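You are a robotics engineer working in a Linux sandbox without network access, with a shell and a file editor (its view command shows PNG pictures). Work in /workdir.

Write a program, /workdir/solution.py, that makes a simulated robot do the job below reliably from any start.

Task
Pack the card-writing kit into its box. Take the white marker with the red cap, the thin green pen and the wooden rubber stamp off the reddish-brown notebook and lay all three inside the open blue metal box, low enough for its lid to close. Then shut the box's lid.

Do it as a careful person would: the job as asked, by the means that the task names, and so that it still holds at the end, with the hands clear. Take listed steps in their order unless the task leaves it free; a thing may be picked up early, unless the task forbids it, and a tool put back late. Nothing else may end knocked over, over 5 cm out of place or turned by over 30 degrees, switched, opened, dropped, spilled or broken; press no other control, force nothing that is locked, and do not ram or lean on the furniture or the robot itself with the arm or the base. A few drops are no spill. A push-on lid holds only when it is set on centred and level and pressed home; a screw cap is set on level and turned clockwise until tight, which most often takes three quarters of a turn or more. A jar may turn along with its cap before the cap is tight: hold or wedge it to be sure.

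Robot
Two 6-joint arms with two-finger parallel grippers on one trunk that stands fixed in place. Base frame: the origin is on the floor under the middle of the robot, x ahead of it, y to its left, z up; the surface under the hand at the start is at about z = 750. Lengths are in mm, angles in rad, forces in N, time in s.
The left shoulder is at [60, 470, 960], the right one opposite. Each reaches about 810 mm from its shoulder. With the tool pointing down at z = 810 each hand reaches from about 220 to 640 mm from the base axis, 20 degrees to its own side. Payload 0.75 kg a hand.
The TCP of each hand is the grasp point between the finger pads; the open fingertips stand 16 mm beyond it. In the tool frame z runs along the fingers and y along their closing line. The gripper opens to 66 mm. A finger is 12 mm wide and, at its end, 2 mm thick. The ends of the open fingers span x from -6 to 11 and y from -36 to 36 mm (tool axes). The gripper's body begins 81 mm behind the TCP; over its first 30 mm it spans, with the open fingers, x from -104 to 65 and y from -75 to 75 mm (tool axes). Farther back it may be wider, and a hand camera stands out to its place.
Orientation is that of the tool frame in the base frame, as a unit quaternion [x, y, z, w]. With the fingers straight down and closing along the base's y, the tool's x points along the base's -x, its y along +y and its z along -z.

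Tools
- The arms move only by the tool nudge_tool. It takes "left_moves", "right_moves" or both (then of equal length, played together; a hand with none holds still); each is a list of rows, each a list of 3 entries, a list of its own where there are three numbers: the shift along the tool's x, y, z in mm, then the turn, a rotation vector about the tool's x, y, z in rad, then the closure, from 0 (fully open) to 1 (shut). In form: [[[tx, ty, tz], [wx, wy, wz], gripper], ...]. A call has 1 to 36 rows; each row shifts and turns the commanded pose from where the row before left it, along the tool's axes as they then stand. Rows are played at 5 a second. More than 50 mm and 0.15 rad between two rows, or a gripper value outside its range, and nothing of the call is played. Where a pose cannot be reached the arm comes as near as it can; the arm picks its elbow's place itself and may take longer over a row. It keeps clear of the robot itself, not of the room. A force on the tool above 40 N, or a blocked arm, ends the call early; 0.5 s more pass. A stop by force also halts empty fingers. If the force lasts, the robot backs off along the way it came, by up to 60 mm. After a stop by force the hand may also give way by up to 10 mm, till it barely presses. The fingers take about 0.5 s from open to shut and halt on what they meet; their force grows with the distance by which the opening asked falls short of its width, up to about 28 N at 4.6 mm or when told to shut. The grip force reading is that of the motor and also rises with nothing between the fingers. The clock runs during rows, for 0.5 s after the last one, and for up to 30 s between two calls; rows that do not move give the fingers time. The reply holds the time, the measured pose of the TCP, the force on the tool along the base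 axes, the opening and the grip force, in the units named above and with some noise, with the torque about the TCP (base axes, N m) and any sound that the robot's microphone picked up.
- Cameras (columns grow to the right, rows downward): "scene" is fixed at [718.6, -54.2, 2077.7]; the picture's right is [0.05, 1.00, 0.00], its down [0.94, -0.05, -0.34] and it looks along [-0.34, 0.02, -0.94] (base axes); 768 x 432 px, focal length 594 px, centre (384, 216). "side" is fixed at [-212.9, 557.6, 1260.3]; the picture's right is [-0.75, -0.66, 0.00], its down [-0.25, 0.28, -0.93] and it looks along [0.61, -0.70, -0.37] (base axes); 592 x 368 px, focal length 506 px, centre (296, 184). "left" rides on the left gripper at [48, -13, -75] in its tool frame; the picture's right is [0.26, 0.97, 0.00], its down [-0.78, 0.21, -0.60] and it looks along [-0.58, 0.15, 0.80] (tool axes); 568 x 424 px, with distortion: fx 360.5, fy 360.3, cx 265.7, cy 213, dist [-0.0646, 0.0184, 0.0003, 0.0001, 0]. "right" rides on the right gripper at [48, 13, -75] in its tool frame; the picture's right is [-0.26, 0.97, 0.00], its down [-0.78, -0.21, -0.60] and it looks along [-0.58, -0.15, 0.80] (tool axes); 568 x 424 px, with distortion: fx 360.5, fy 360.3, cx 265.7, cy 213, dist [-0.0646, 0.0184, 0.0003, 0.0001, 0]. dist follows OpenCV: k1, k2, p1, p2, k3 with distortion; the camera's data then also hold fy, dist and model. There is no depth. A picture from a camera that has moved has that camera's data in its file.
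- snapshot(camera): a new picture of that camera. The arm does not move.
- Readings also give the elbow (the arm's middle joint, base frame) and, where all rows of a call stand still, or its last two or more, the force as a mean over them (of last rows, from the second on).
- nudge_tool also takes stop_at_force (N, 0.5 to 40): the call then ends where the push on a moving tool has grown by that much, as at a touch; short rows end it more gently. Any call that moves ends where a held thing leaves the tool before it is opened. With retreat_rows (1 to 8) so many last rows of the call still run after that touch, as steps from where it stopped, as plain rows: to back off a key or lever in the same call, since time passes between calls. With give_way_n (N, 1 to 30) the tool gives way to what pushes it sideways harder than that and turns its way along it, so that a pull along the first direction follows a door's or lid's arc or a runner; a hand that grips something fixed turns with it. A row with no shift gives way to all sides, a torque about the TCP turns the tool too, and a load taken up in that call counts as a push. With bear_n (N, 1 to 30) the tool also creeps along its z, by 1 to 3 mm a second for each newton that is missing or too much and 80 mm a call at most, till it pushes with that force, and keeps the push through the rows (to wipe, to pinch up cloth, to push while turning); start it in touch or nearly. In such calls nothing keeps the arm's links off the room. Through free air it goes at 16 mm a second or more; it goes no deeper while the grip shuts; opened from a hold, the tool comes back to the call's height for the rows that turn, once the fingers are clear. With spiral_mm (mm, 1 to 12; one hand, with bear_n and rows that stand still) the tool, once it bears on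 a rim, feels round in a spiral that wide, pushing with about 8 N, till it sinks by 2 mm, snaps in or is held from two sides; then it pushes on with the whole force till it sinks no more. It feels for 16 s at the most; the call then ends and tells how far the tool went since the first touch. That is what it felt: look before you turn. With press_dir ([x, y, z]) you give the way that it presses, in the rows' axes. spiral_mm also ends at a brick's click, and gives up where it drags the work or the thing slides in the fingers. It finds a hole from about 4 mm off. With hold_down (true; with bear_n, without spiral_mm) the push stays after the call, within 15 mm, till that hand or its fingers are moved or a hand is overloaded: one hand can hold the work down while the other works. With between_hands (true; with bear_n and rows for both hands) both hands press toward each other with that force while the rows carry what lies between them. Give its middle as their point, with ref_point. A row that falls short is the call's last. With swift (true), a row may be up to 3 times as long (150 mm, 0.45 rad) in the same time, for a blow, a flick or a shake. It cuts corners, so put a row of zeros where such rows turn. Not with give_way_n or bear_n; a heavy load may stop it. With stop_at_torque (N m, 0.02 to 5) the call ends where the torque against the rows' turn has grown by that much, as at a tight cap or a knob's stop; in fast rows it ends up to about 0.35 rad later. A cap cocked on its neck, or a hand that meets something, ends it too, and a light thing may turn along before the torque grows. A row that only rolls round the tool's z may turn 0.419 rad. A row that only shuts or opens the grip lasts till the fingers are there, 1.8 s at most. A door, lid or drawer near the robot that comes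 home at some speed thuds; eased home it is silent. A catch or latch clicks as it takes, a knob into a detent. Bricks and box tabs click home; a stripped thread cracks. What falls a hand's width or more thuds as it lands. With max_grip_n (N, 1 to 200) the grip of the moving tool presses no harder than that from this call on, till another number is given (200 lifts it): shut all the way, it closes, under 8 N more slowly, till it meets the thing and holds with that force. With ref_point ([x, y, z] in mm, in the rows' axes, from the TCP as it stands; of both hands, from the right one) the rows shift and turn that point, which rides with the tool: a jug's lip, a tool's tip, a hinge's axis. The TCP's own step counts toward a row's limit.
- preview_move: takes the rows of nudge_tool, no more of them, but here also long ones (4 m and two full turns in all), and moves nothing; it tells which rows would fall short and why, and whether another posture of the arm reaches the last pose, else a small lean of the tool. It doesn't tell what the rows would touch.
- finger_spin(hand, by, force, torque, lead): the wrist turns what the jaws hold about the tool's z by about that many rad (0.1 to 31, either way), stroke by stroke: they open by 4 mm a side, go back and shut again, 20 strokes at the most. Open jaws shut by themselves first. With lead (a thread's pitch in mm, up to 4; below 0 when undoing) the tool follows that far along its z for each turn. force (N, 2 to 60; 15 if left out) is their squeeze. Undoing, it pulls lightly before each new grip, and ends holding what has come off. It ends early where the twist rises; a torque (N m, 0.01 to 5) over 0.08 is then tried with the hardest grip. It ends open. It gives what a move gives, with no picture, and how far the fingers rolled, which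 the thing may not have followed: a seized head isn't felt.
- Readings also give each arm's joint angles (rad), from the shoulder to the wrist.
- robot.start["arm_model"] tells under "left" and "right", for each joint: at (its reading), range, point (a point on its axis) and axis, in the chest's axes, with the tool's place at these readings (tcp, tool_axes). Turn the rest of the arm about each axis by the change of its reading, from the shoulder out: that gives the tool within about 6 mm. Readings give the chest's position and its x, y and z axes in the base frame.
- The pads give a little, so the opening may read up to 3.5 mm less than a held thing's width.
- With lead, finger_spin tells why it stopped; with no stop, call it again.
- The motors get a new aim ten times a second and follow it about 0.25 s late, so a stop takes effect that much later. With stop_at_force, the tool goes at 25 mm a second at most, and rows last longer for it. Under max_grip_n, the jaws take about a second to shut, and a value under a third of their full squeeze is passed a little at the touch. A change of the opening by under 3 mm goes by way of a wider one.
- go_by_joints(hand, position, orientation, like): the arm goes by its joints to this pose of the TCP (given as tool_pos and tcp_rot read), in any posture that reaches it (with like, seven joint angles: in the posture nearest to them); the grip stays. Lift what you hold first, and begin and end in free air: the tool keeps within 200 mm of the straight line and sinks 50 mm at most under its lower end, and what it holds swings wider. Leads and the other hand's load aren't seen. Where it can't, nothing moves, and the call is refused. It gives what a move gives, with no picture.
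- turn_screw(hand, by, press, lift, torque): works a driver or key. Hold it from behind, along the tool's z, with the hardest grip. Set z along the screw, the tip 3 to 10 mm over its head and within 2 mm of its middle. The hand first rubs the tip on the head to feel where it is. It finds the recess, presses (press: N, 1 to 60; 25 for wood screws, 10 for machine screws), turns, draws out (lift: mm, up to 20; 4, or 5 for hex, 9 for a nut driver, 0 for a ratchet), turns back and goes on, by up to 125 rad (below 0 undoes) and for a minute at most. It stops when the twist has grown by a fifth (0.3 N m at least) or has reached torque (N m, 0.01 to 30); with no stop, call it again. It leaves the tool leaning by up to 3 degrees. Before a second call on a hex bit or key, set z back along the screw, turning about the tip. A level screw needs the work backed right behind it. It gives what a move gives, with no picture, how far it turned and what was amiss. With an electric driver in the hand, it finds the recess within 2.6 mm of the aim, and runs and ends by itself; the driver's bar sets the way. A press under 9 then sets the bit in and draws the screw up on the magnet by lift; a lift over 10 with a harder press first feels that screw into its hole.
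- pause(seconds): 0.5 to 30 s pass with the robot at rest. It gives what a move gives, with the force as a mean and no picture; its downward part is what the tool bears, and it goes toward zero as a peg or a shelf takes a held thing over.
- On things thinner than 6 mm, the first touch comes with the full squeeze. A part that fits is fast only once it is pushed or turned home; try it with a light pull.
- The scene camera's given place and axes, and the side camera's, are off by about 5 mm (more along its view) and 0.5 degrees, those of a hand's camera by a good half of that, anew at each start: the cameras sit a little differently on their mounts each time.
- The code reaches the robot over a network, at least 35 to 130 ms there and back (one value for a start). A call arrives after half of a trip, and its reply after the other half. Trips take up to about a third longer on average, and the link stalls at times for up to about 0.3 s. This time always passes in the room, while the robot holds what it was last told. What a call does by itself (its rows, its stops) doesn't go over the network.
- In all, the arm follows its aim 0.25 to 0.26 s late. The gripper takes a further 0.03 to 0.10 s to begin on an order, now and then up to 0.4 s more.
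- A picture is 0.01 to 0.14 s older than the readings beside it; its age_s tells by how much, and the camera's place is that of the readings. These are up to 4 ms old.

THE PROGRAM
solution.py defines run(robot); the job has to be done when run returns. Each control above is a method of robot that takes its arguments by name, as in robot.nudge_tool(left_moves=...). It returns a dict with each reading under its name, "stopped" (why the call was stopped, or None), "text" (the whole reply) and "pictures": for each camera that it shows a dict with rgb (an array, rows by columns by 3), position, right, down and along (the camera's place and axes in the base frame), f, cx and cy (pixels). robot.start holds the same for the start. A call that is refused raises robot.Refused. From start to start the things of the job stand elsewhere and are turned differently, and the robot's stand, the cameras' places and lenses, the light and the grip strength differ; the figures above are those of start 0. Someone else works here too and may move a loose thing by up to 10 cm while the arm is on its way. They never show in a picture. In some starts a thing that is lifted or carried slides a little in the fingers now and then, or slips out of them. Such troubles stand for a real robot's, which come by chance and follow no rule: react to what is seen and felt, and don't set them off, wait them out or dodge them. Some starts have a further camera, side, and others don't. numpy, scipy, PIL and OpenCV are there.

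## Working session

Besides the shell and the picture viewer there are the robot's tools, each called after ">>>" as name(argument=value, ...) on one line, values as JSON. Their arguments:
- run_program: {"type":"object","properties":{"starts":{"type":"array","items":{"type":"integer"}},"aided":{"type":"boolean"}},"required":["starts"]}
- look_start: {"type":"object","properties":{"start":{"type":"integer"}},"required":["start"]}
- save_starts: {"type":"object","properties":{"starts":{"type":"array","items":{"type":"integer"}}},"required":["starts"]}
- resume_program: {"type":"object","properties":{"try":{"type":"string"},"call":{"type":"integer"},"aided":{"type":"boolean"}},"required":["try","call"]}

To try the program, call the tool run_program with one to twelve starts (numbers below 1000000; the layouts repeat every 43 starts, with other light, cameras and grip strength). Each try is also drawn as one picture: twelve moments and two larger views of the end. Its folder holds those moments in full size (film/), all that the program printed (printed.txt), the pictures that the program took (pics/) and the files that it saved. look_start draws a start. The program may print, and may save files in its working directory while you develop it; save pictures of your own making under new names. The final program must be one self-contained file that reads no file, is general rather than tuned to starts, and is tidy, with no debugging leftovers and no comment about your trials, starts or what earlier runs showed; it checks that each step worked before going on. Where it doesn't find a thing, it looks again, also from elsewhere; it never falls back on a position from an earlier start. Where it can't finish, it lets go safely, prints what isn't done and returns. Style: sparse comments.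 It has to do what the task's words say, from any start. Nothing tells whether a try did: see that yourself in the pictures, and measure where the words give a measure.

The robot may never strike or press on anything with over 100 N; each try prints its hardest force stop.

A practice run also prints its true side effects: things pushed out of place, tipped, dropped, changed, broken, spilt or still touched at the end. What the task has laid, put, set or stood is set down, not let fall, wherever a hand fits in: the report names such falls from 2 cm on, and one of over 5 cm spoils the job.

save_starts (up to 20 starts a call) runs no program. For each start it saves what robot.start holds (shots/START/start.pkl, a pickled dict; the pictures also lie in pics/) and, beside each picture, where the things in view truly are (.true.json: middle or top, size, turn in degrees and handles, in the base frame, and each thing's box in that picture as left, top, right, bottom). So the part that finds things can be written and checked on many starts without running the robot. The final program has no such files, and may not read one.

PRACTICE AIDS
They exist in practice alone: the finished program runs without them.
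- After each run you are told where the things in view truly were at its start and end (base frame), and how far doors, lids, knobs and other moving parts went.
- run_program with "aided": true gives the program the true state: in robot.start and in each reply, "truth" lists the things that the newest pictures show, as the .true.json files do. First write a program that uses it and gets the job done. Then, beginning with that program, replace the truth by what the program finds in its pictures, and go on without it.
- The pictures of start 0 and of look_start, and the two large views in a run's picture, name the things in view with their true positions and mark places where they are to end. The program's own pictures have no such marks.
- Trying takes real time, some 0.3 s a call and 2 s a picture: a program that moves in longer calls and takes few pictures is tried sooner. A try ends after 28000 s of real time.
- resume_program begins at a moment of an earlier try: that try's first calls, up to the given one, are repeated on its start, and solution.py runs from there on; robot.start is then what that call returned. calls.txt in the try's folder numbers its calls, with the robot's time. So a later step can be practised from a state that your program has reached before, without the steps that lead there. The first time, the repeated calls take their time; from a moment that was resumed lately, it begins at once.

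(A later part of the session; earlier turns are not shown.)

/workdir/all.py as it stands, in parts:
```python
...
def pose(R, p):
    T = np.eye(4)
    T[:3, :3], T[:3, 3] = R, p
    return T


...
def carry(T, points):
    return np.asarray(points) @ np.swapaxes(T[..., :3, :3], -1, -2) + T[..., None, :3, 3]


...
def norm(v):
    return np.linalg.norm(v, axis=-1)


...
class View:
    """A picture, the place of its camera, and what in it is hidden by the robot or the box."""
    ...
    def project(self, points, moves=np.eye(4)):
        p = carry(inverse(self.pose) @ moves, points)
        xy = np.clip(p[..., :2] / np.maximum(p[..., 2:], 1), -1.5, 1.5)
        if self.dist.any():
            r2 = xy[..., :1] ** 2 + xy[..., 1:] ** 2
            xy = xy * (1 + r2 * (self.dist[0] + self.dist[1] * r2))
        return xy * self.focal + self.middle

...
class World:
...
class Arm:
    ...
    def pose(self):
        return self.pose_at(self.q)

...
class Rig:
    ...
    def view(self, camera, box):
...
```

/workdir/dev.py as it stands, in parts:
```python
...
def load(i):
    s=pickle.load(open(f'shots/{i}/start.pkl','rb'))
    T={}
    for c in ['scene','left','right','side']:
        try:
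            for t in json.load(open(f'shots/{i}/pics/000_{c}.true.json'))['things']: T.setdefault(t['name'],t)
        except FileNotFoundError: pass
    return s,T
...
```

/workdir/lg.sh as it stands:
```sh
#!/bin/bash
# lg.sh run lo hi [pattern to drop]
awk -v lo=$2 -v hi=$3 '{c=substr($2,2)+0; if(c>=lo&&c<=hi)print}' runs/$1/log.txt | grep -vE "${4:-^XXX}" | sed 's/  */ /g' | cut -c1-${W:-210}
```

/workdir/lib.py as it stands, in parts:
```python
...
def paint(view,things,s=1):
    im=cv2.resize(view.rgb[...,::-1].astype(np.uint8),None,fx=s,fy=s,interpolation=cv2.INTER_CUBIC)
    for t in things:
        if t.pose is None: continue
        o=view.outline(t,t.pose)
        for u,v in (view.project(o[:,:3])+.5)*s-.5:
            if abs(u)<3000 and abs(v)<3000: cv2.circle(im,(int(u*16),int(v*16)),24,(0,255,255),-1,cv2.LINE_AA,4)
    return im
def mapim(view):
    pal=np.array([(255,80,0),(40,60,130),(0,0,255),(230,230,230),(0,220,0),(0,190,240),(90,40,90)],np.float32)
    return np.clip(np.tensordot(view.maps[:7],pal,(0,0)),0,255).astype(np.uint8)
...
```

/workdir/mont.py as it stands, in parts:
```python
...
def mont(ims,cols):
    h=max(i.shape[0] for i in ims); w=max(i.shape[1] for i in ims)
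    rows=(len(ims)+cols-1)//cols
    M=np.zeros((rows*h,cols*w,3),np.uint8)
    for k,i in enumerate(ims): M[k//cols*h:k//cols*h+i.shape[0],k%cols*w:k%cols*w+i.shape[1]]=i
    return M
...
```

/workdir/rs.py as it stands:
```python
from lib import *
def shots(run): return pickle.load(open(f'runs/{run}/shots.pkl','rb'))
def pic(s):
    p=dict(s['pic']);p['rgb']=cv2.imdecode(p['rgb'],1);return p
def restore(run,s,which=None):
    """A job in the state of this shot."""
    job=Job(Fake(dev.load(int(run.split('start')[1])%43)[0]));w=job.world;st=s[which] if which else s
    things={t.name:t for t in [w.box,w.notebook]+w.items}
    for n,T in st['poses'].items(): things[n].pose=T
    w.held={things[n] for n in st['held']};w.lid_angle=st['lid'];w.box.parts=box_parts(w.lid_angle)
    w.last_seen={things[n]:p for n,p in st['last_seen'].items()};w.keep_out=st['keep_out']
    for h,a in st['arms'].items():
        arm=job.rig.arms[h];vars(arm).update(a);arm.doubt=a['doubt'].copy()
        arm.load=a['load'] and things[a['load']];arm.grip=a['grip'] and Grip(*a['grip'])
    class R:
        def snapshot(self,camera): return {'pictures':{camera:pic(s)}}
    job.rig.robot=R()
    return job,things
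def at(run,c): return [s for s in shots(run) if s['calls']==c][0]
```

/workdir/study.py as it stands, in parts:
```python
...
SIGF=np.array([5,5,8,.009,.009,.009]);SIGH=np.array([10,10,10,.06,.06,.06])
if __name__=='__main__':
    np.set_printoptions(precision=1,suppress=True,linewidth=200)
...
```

View /workdir/v/a.png

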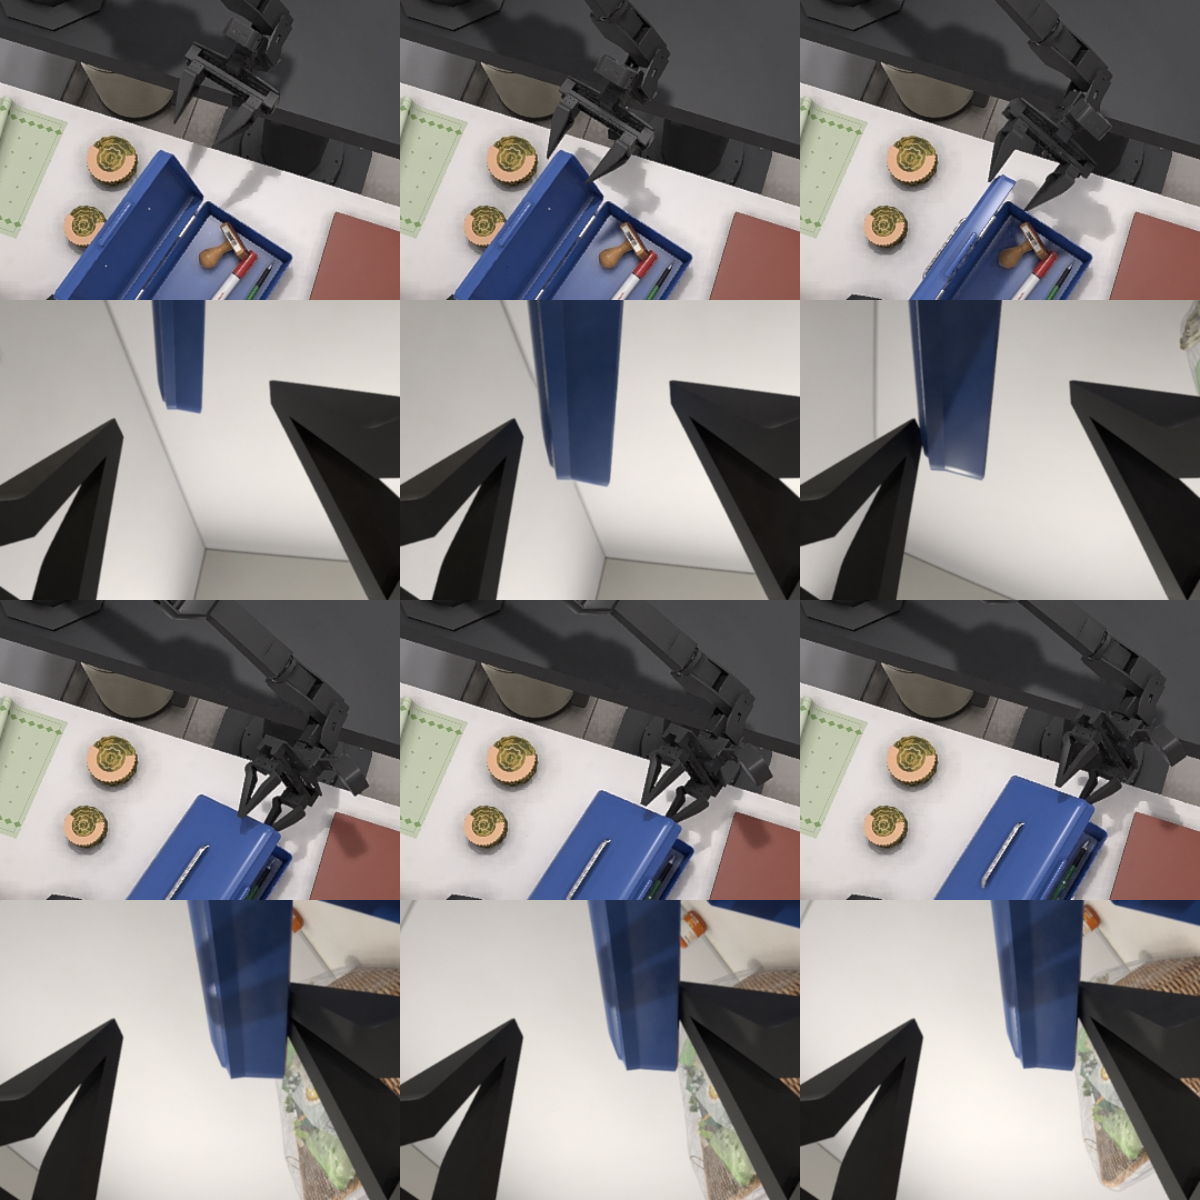

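```bash
cd /workdir && ls runs | tr '\n' ' '; echo; grep -rhoE "heard: [a-z, ]+" runs/*/log.txt runs/*/printed.txt 2>/dev/null | sort | uniq -c; grep -rE "heard" runs/00*/printed.txt runs/00*/log.txt 2>/dev/null | cut -c1-200 | head; ./lg.sh 011_start22 138 186 "survey|truth" | cut -c1-150; echo; grep -n -B14 -A6 "caught" runs/011_start27/log.txt | grep -vE "survey|truth" | sed 's/  */ /g' | cut -c1-170
```

```text
004_start1 005_start26 005_start3 005_start34 006_start1 007_start34 008_start1 009_start22 009_start27 009_start3 009_start9 010_start22 010_start27 010_start3 010_start9 011_start0 011_start21 011_start22 011_start27 011_start3 011_start9 012_start21 
      5 heard: click
      1 heard: thud, thud
runs/006_start1/printed.txt:go right [ 420. -120.  955.] t 13.4 err [ 1.8 -1.4  3.6] [0.6 0.1 0. ] F [-14.2, -15.9, -4.9] w 0.0 22.9 None ['heard: click']
271.0 c138 follow l (342 92 897) tilt1 yaw90 miss [ 0.1 0.2 -3.8 0.5 0.5 0. ] w 27.2 F [-2.2, 1.5, -10.1]
271.0 c138 PASS left 7 (348 84 904) tilt55 yaw0
277.9 c139 follow l (348 84 906) tilt55 yaw0 miss [-0.2 0.3 2.4 -0.3 -0. 0.1] w 27.2 F [11.7, -8.6, -5.9]
286.3 c140 follow r (346 5 942) tilt50 yaw-90 miss [ 1.2 1.3 7.2 0.5 -0.5 -0.3] w 66.0 F [-9.3, -14.7, 0.5]
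286.3 c141 look right True (347 4 942) tilt50 yaw-90 innov [ 1.2 -0.7 0. -0.1 -0.2 -0.3] dq [-1.8 -0.3 0. 4.8 -0.7 -0.3] c [-0.9 -3.8 -2.2 0. 0. -0.3]
286.3 c141 load stamp moved in taker axes [-0.8 -3.8 0.1] [ 1.6 -1.7 0.7] 0.84/0.83
289.6 c142 follow r (342 36 910) tilt48 yaw-91 miss [-0.1 1.7 0.3 0.3 0.1 -0.2] w 43.2 F [-9.0, -15.0, 2.4]
289.6 c143 look right True (341 36 910) tilt48 yaw-91 innov [-0.5 -0.1 0.1 -0. -0.1 -0.1] dq [-1.8 -0.3 0. 4.8 -0.7 -0.3] c [-1.2 -3.9 -2. 0. -0.1 -0.
289.6 c143 load stamp moved in taker axes [-5. -2.2 15.9] [ 1.3 -1.9 0.7] 0.75/0.71
293.1 c144 follow r (352 66 889) tilt47 yaw-91 miss [13.9 -1.2 15.6 1.4 -1.3 -1. ] w 43.3 F [-8.0, -22.6, 11.7]
294.9 c145 follow r (348 67 883) tilt47 yaw-92 miss [ 8.9 -0.3 9.4 1.1 -0.5 -1.2] w 43.7 F [11.3, -3.7, 17.3]
296.5 c146 follow r (329 74 874) tilt46 yaw-90 miss [-9.9 5.6 0.3 0.3 -0.3 1.4] w 43.3 F [5.3, 0.2, 15.7]
298.2 c147 follow r (327 73 874) tilt46 yaw-90 miss [-11.5 4.7 0.2 -0. 0.2 1.5] w 43.3 F [2.0, 1.3, 13.0]
299.8 c148 follow r (329 73 874) tilt46 yaw-91 miss [-9.7 5.2 0.9 0.2 0.3 0.9] w 42.8 F [3.8, 14.1, 12.7]
299.8 c148 TROUBLE the right hand did not get to its place
301.0 c149 opening l 0 27.2 32.3
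303.8 c150 follow r (337 14 894) tilt43 yaw-93 miss [ 3.8 -9.3 -28.6 -3.3 1.5 -0.5] w 43.0 F [10.5, 15.4, -5.0]
306.6 c151 follow l (345 144 950) tilt56 yaw0 miss [-1.2 0.9 4. -0.8 -0.1 -0.1] w 27.0 F [10.2, -8.2, -6.0]
306.6 c151 PASS left 8 (337 47 887) tilt59 yaw178
315.5 c152 follow r (215 -305 1075) tilt1 yaw55 miss [-0.3 -4.8 4.9 0.5 -0.3 -0.5] w 65.9 F [8.8, 9.4, 6.6]
324.5 c154 follow l (338 46 891) tilt59 yaw178 miss [ 0.3 -0.6 4.7 -0.3 -0.5 0.2] w 27.0 F [-7.0, 8.9, 3.9]
332.8 c155 follow r (342 -33 953) tilt35 yaw-89 miss [-3.1 0.5 3.5 0. -0. 0.3] w 65.9 F [-10.0, -14.1, -0.4]
332.8 c156 look right True (342 -32 955) tilt35 yaw-89 innov [ 0.1 1.1 1.4 -0.1 -0.1 0. ] dq [-1.7 -0.3 0. 4.8 -0.8 -0.3] c [-1.1 -2.9 -0.5 -0.1 -0.1 
332.8 c156 load stamp moved in taker axes [0. 0. 0.] [0. 0. 0.] 0.33/0.81
336.3 c157 follow r (344 -12 919) tilt35 yaw-89 miss [-2. 0.4 0.7 -0. -0.1 0.5] w 43.2 F [-9.3, -14.1, 0.8]
337.8 c158 follow r (345 -11 920) tilt35 yaw-90 miss [-1.4 1.8 1.5 0.3 0.3 -0.3] w 43.2 F [-10.6, -11.4, 0.7]
339.2 c159 follow r (347 -14 918) tilt35 yaw-89 miss [ 0.6 -0.7 -0.3 0.1 -0.2 0.2] w 43.2 F [2.1, 4.5, 5.4]
339.2 c160 look right True (347 -14 918) tilt35 yaw-89 innov [-0.2 -0.3 -0. -0. 0. -0. ] dq [-1.7 -0.3 0. 4.8 -0.8 -0.3] c [-1.4 -3.2 -0.5 -0.2 -0.1 -
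339.2 c160 load stamp moved in taker axes [0. 0. 0.] [0. 0. 0.] 0.31/0.70
342.4 c161 follow r (348 5 896) tilt35 yaw-90 miss [ 1.4 0. 3.6 0.2 -0.1 -0.2] w 43.2 F [-9.5, -18.6, 6.1]
343.9 c162 follow r (346 8 893) tilt35 yaw-90 miss [-1.1 2.7 0.6 0.6 0. -0.5] w 43.0 F [7.1, 8.4, 9.6]
345.4 c163 follow r (345 7 893) tilt35 yaw-89 miss [-2.2 2.2 0.4 0.2 0.3 0.4] w 43.0 F [-12.6, -11.7, 3.2]
346.8 c164 follow r (346 6 892) tilt35 yaw-90 miss [-0.6 1.4 -0.5 0.2 -0.1 -0.6] w 43.1 F [10.4, 16.9, 3.4]
348.3 c165 opening r 0 0.0 24.5
349.7 c166 opening r 43 42.8 0.1
352.1 c167 follow r (350 -46 942) tilt33 yaw-90 miss [ 2.2 -4.9 -10.3 -1.1 0.2 -0.2] w 43.0 F [11.5, 15.5, -4.3]
352.1 c167 TROUBLE the right hand missed the stamp
353.3 c168 opening l 0 27.2 31.8
353.3 c168 PASS left 9 (337 97 887) tilt59 yaw178
362.3 c169 follow r (213 -305 1072) tilt0 yaw55 miss [-1.5 -5.1 2.3 -0.1 -0.3 0.3] w 66.1 F [8.6, 9.1, 8.2]
364.2 c170 follow l (336 99 884) tilt58 yaw177 miss [-1.7 2.2 -2.7 0.5 0.2 -0.5] w 27.2 F [9.3, -8.8, -6.9]
369.8 c171 follow r (342 17 942) tilt35 yaw-90 miss [-0.7 -1.8 0.6 -0.3 -0.4 0.1] w 66.1 F [-9.9, -16.0, 0.9]
369.8 c172 look right True (342 17 942) tilt35 yaw-90 innov [ 0.1 0.8 -0.1 0.1 0.1 0.1] dq [-1.7 -0.3 0. 4.8 -0.8 -0.3] c [-1.2 -2.4 -0.6 -0. -0. -0.2
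369.8 c172 load stamp moved in taker axes [0. 0. 0.] [0. 0. 0.] 0.22/0.82
373.2 c173 follow r (342 42 910) tilt36 yaw-91 miss [-0.5 0.9 0. 0.1 0.1 -0.3] w 42.7 F [-9.3, -15.8, 1.1]
373.2 c174 look right True (341 42 910) tilt36 yaw-91 innov [-0.4 -0.3 -0.3 0.1 -0.1 -0. ] dq [-1.7 -0.3 0. 4.8 -0.8 -0.3] c [-1.5 -2.7 -0.8 0.1 -0.1 
373.2 c174 load stamp moved in taker axes [ 3.3 3.6 12.3] [ 1.1 -1.6 -5.1] 0.50/0.64
376.7 c175 follow r (342 73 882) tilt34 yaw-84 miss [-1.3 3. 5.8 0.5 -0.1 -0. ] w 42.9 F [-11.0, -17.2, 4.8]
378.4 c176 follow r (342 74 881) tilt35 yaw-84 miss [-1.2 3.2 5.3 0.7 -0.1 0. ] w 42.9 F [2.8, 6.3, 11.7]
379.8 c177 follow r (341 73 880) tilt34 yaw-84 miss [-1.8 2.1 4.1 0.4 0. 0.2] w 42.9 F [0.8, 5.5, 10.4]
381.2 c178 follow r (343 71 878) tilt34 yaw-85 miss [-0.4 1.1 2.4 0.3 0. -0.2] w 42.9 F [5.4, 14.5, 14.4]
382.6 c179 follow r (343 71 878) tilt34 yaw-84 miss [-0.6 1. 2. 0.3 -0.2 0. ] w 42.9 F [2.0, 11.5, 12.9]
384.0 c180 opening r 0 16.0 32.7
384.0 c180 HOLD right off [-0.1 -0.7 0.6 0.1 0. -0.7]
386.8 c181 opening l 46 46.6 0.3
389.2 c182 follow l (331 161 920) tilt58 yaw176 miss [-1.9 1.8 1.1 -0.2 0.4 -0.1] w 46.7 F [11.2, -7.5, -6.5]
397.9 c184 follow l (213 303 1073) tilt1 yaw-55 miss [-1.7 2.5 3.1 -0.2 -0.7 -0.1] w 66.2 F [0.9, -0.6, -8.1]
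399.1 c185 opening r 0 15.3 32.9
399.1 c185 SET_DOWN right
404.8 c186 follow r (373 -95 889) tilt3 yaw18 miss [ 1.6 -9.1 -19.6 -2.9 1.3 0.3] w 15.3 F [5.5, 8.7, -5.3]

190-283.5 c151 opening r 0 18.6 33.0
191-283.5 c151 HOLD right off [ 0.4 -0.6 3.6 -0.2 0.3 0.2]
192-284.8 c152 opening l 46 46.0 0.0
193-287.2 c153 follow l (293 58 1055) tilt43 yaw-146 miss [-1.1 1.2 -4.3 0.9 0.3 -0.4] w 46.0 F [6.2, -11.8, -0.7]
194-291.6 c154 follow l (213 301 1071) tilt1 yaw-55 miss [-2.1 1.6 0.8 -0.8 0. 0.2] w 66.0 F [5.7, -8.3, 3.1]
195-292.7 c155 opening r 0 15.0 33.4
196-292.7 c155 SET_DOWN right
197-296.2 c156 follow r (395 -9 907) tilt28 yaw-72 miss [ 3.8 -0.2 1.1 0.1 -0.5 -0.4] w 15.0 F [-14.3, -16.1, -0.6]
200-300.4 c158 follow r (393 -9 846) tilt28 yaw-72 miss [ 1.6 0.3 0.7 -0.1 -0.3 -0.3] w 15.0 F [4.3, 2.5, 5.7]
203-305.5 c160 follow r (393 -5 790) tilt29 yaw-72 miss [ 1.6 4.1 12.3 1.4 0.1 -0.7] w 14.9 F [-10.7, -11.8, 16.3]
204:305.5 c160 TROUBLE the stamp is caught on something
205-306.7 c161 opening r 0 14.9 32.6
206-309.6 c162 follow r (402 -43 830) tilt28 yaw-73 miss [ -1. -4.8 -20.5 -1.3 1. 0.2] w 14.9 F [14.9, 13.8, -2.4]
207-309.6 c162 SET_DOWN right
208-311.7 c163 follow r (392 -10 906) tilt28 yaw-72 miss [ 0.5 -1.5 0.1 -0.4 -0.2 -0.3] w 14.9 F [-0.8, -0.7, -4.1]
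```

```bash
cd /workdir && grep -h " load " runs/011_start*/log.txt | sed 's/  */ /g' | cut -c1-110; python3 - <<'E'
from rs import *
ims=[]
for run,c in (('011_start3',135),('011_start22',143),('011_start9',156),('011_start22',156)):
    s=at(run,c);job,th=restore(run,s);v=job.rig.view('right',job.world.box)
    it=th['stamp'];it.pose=job.rig.arms['left'].load_pose
    ims+=[cv2.resize(paint(v,[it]),(426,318)),cv2.resize(mapim(v),(426,318))]
cv2.imwrite('v/a.png',mont(ims,4))
E
```

```text
 96.3 c38 load marker moved in taker axes [-1.3 -4.2 -0.1] [ 0.9 -0. 3.1] 1.00/0.49
104.0 c43 load marker moved in taker axes [-3.6 -1.1 1.8] [-0. 0.2 -0.1] 1.00/0.51
262.5 c126 load pen moved in taker axes [-4.6 -7.2 1.8] [-1.3 0.8 -2.7] 1.00/0.88
267.8 c129 load pen moved in taker axes [-5. 0.2 2.7] [-0.8 -0.4 0.2] 0.99/0.89
379.4 c175 load stamp moved in taker axes [ 5.2 -0.2 -4.2] [ 2.6 -1.1 -0.7] 0.62/0.75
383.0 c177 load stamp moved in taker axes [-3.3 -1.2 5. ] [ 1.3 -1.3 0.2] 0.67/0.63
214.1 c118 load stamp moved in taker axes [0. 0. 0.] [0. 0. 0.] 0.12/0.92
223.8 c124 load stamp moved in taker axes [0. 0. 0.] [0. 0. 0.] 0.12/0.93
 66.8 c34 load marker moved in taker axes [-3.8 4.2 6.4] [ 1.5 -2.2 -1.3] 0.94/0.45
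 76.3 c40 load marker moved in taker axes [-1.7 -0.3 -1.7] [-0.2 1.8 0.1] 0.95/0.43
185.4 c97 load pen moved in taker axes [-0.8 4.3 3.1] [-1.1 -1.1 1.7] 0.96/0.85
190.1 c100 load pen moved in taker axes [-4.3 -0.3 2.9] [-0.5 0.7 -0. ] 0.99/0.85
286.3 c141 load stamp moved in taker axes [-0.8 -3.8 0.1] [ 1.6 -1.7 0.7] 0.84/0.83
289.6 c143 load stamp moved in taker axes [-5. -2.2 15.9] [ 1.3 -1.9 0.7] 0.75/0.71
332.8 c156 load stamp moved in taker axes [0. 0. 0.] [0. 0. 0.] 0.33/0.81
339.2 c160 load stamp moved in taker axes [0. 0. 0.] [0. 0. 0.] 0.31/0.70
369.8 c172 load stamp moved in taker axes [0. 0. 0.] [0. 0. 0.] 0.22/0.82
373.2 c174 load stamp moved in taker axes [ 3.3 3.6 12.3] [ 1.1 -1.6 -5.1] 0.50/0.64
 64.4 c33 load marker moved in taker axes [-2.6 0.5 8.2] [-2.9 0.5 0.6] 0.70/0.92
 71.9 c38 load marker moved in taker axes [ 3.2 0. -1.6] [ 2. -2.1 -0.1] 0.57/0.94
163.9 c88 load pen moved in taker axes [-1.2 2.3 0.7] [-1.2 2.7 1.1] 0.95/0.86
168.5 c91 load pen moved in taker axes [-3.9 0.6 4.5] [1. 1.2 0.2] 0.93/0.86
270.1 c143 load stamp moved in taker axes [0. 0. 0.] [0. 0. 0.] 0.38/0.93
273.4 c145 load stamp moved in taker axes [0. 0. 0.] [0. 0. 0.] 0.27/0.86
149.4 c85 load pen moved in taker axes [-2.3 -0.9 7.3] [-0.4 4.7 3.1] 1.00/0.48
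154.1 c88 load pen moved in taker axes [-2.8 0.6 -0.1] [ 0.1 1.2 -0. ] 0.95/0.56
245.3 c133 load stamp moved in taker axes [-5.9 -3.9 2.3] [ 1. -5.7 -1.1] 0.88/0.82
248.8 c135 load stamp moved in taker axes [-7.5 -4.2 11.8] [-1.4 -0. 2.4] 0.86/0.81
 55.7 c28 load marker moved in taker axes [ 5.3 -4.8 1.2] [-1.4 1.1 -2.2] 1.00/0.32
 63.6 c33 load marker moved in taker axes [-0.1 1.4 -0.4] [-0.1 -0.5 1.1] 0.95/0.45
192.9 c105 load pen moved in taker axes [-0.4 -4.5 2.3] [-0.9 1. 2.5] 1.00/0.53
197.9 c108 load pen moved in taker axes [-5.2 -0.2 2.8] [-1.9 2.3 0.4] 0.94/0.65
292.3 c156 load stamp moved in taker axes [-3.7 -1.7 -2. ] [-0.9 1. 1.2] 0.64/0.83
295.8 c158 load stamp moved in taker axes [-1.4 -0.6 2.2] [ 1.9 -1.1 0.5] 0.66/0.68
```

View /workdir/v/a.png

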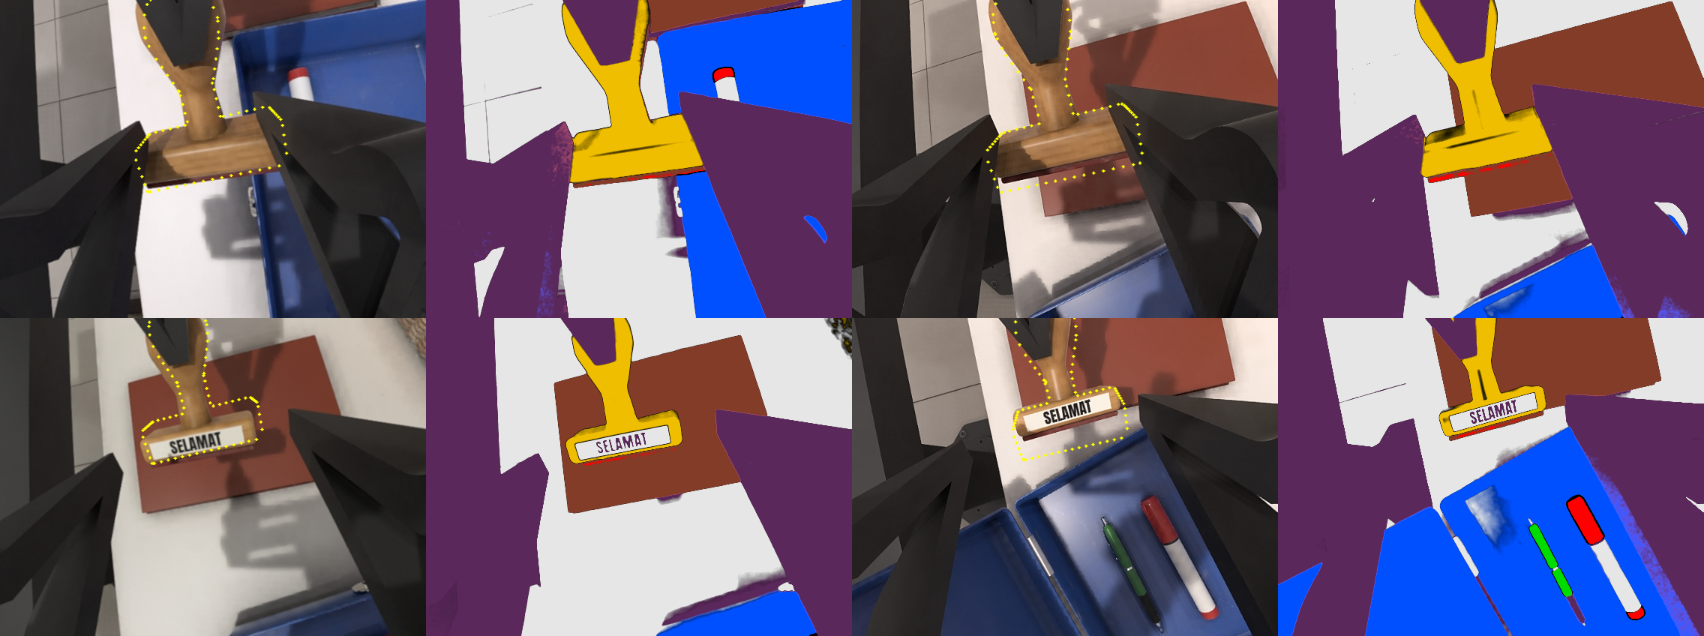

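```bash
cd /workdir && python3 - <<'E'
from rs import *
print({tuple(dev.load(i)[1]['rubber stamp']['size']) for i in range(43)}, dev.load(0)[1]['rubber stamp'])
ims=[]
for run,c in (('011_start3',133),('011_start22',141),('011_start9',156),('011_start22',156),('011_start21',118),('011_start27',143),('011_start0',175),('011_start27',145)):
    s=at(run,c);job,th=restore(run,s);v=job.rig.view(s['camera'],job.world.box)
    g=[a for a in job.arms if a.load][0];it=th['stamp'];it.pose=g.load_pose
    u,w=v.project(carry(it.pose,[(0,0,38)]))[0].astype(int);im=cv2.copyMakeBorder(paint(v,[it],2),300,300,300,300,0)
    ims.append(cv2.resize(im[2*w+300-260:2*w+300+260,2*u+300-260:2*u+300+260],(420,420),interpolation=cv2.INTER_AREA))
cv2.imwrite('v/a.png',mont(ims,4))
E
```

```text
{(62.0, 32.0, 78.0)} {'name': 'rubber stamp', 'centre': [290.0, 90.0, 803.0], 'size': [62.0, 32.0, 78.0], 'yaw': -90.0, 'tilt': 0, 'foot_top_z': [764.0, 842.0], 'handles': [[290.0, 90.0, 825.0]], 'box': [426, 215, 453, 237]}
```

View /workdir/v/a.png

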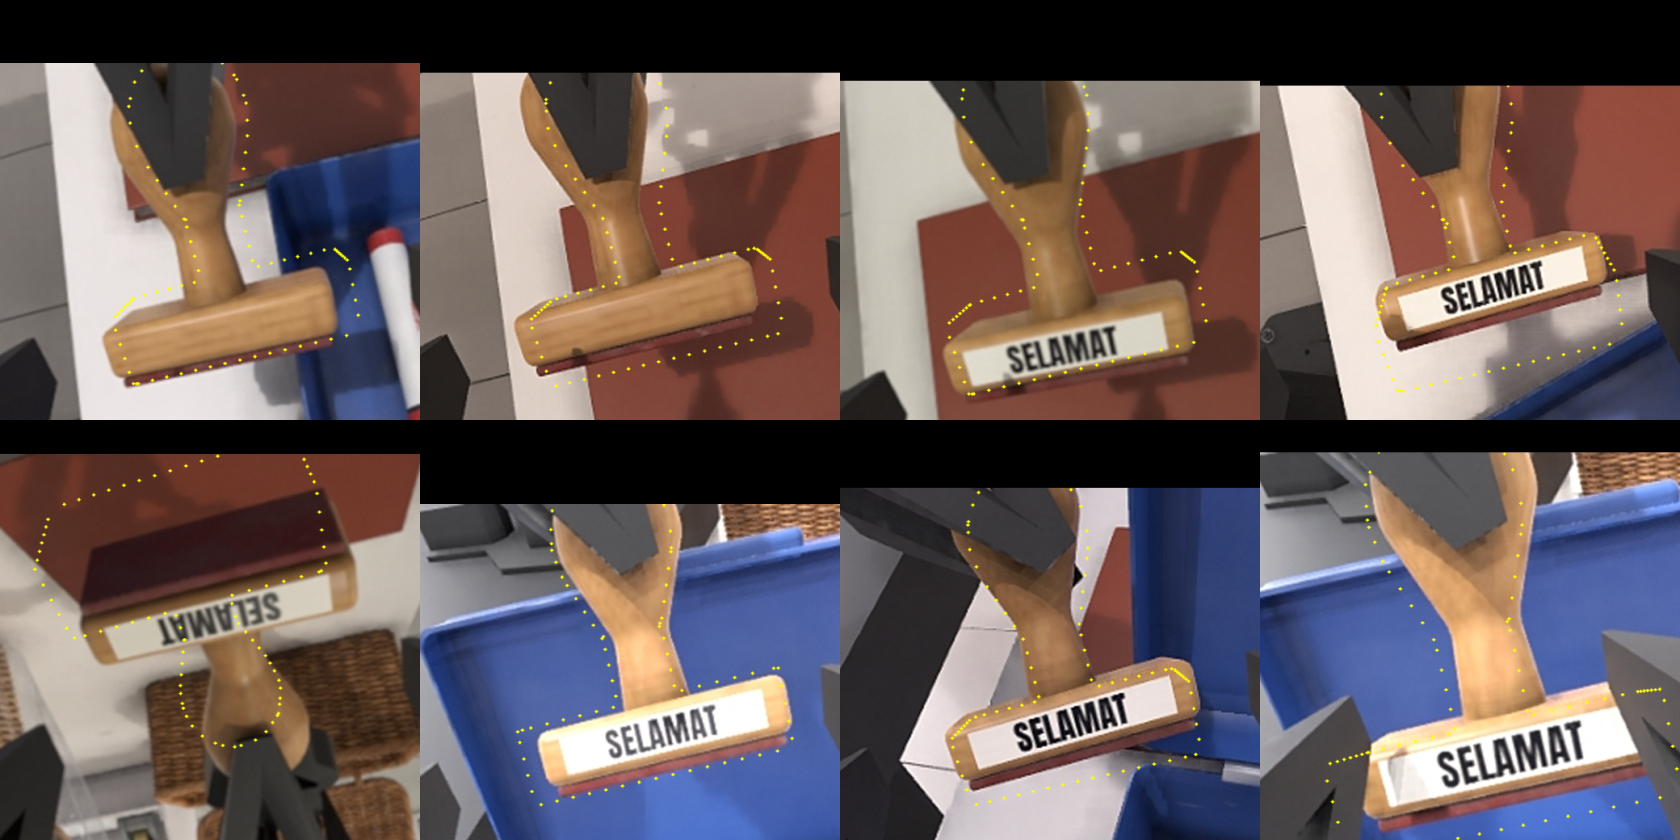

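```bash
cd /workdir && cat > stampviews.py <<'E'
from rs import *
import glob
out=[]
for d in sorted(glob.glob('runs/011_*')):
    run=d[5:]
    for s in shots(run):
        if s['camera']=='scene' or s['post']['poses']['stamp'] is None: continue
        job,th=restore(run,s,'post');v=job.rig.view(s['camera'],job.world.box);it=th['stamp']
        if it in job.world.held and s['kind']!='load': continue
        c=carry(it.pose,[(0,0,39)]);u=v.project(c)[0];far=norm(c[0]-v.pose[:3,3])
        if far<290 and 30<u[0]<540 and 30<u[1]<400:
            out.append(dict(run=run,c=s['calls'],pic=pic(s),cam=v.pose,pose=it.pose,box=th['box'].pose,held=it in job.world.held,far=far))
pickle.dump(out,open('stampviews.pkl','wb'));print(len(out))
E
python3 stampviews.py; cat > sv.py <<'E'
from rs import *
def views():
    for o in pickle.load(open('stampviews.pkl','rb')):
        box=World().box;box.pose=o['box'];v=View(o['pic'],box);v.pose=o['cam'];yield o,v
def crop(o,v,im,T=None,n=200):
    T=o['pose'] if T is None else T
    u,w=v.project(carry(T,[(0,0,38)]))[0].astype(int);r=int(55/o['far']*360);im=cv2.copyMakeBorder(im,300,300,300,300,0)
    im=cv2.resize(im[w+300-r:w+300+r,u+300-r:u+300+r],(n,n),interpolation=cv2.INTER_AREA);cv2.putText(im,'%s c%d'%(o['run'][9:],o['c']),(2,12),0,.45,(255,0,255),1);return im
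if __name__=='__main__':
    ims=[]
    for o,v in views(): ims+=[crop(o,v,v.rgb[...,::-1].astype(np.uint8),n=160),crop(o,v,mapim(v),n=160)]
    cv2.imwrite('v/a.png',mont(ims,10))
E
python3 sv.py
```

```text
51
```

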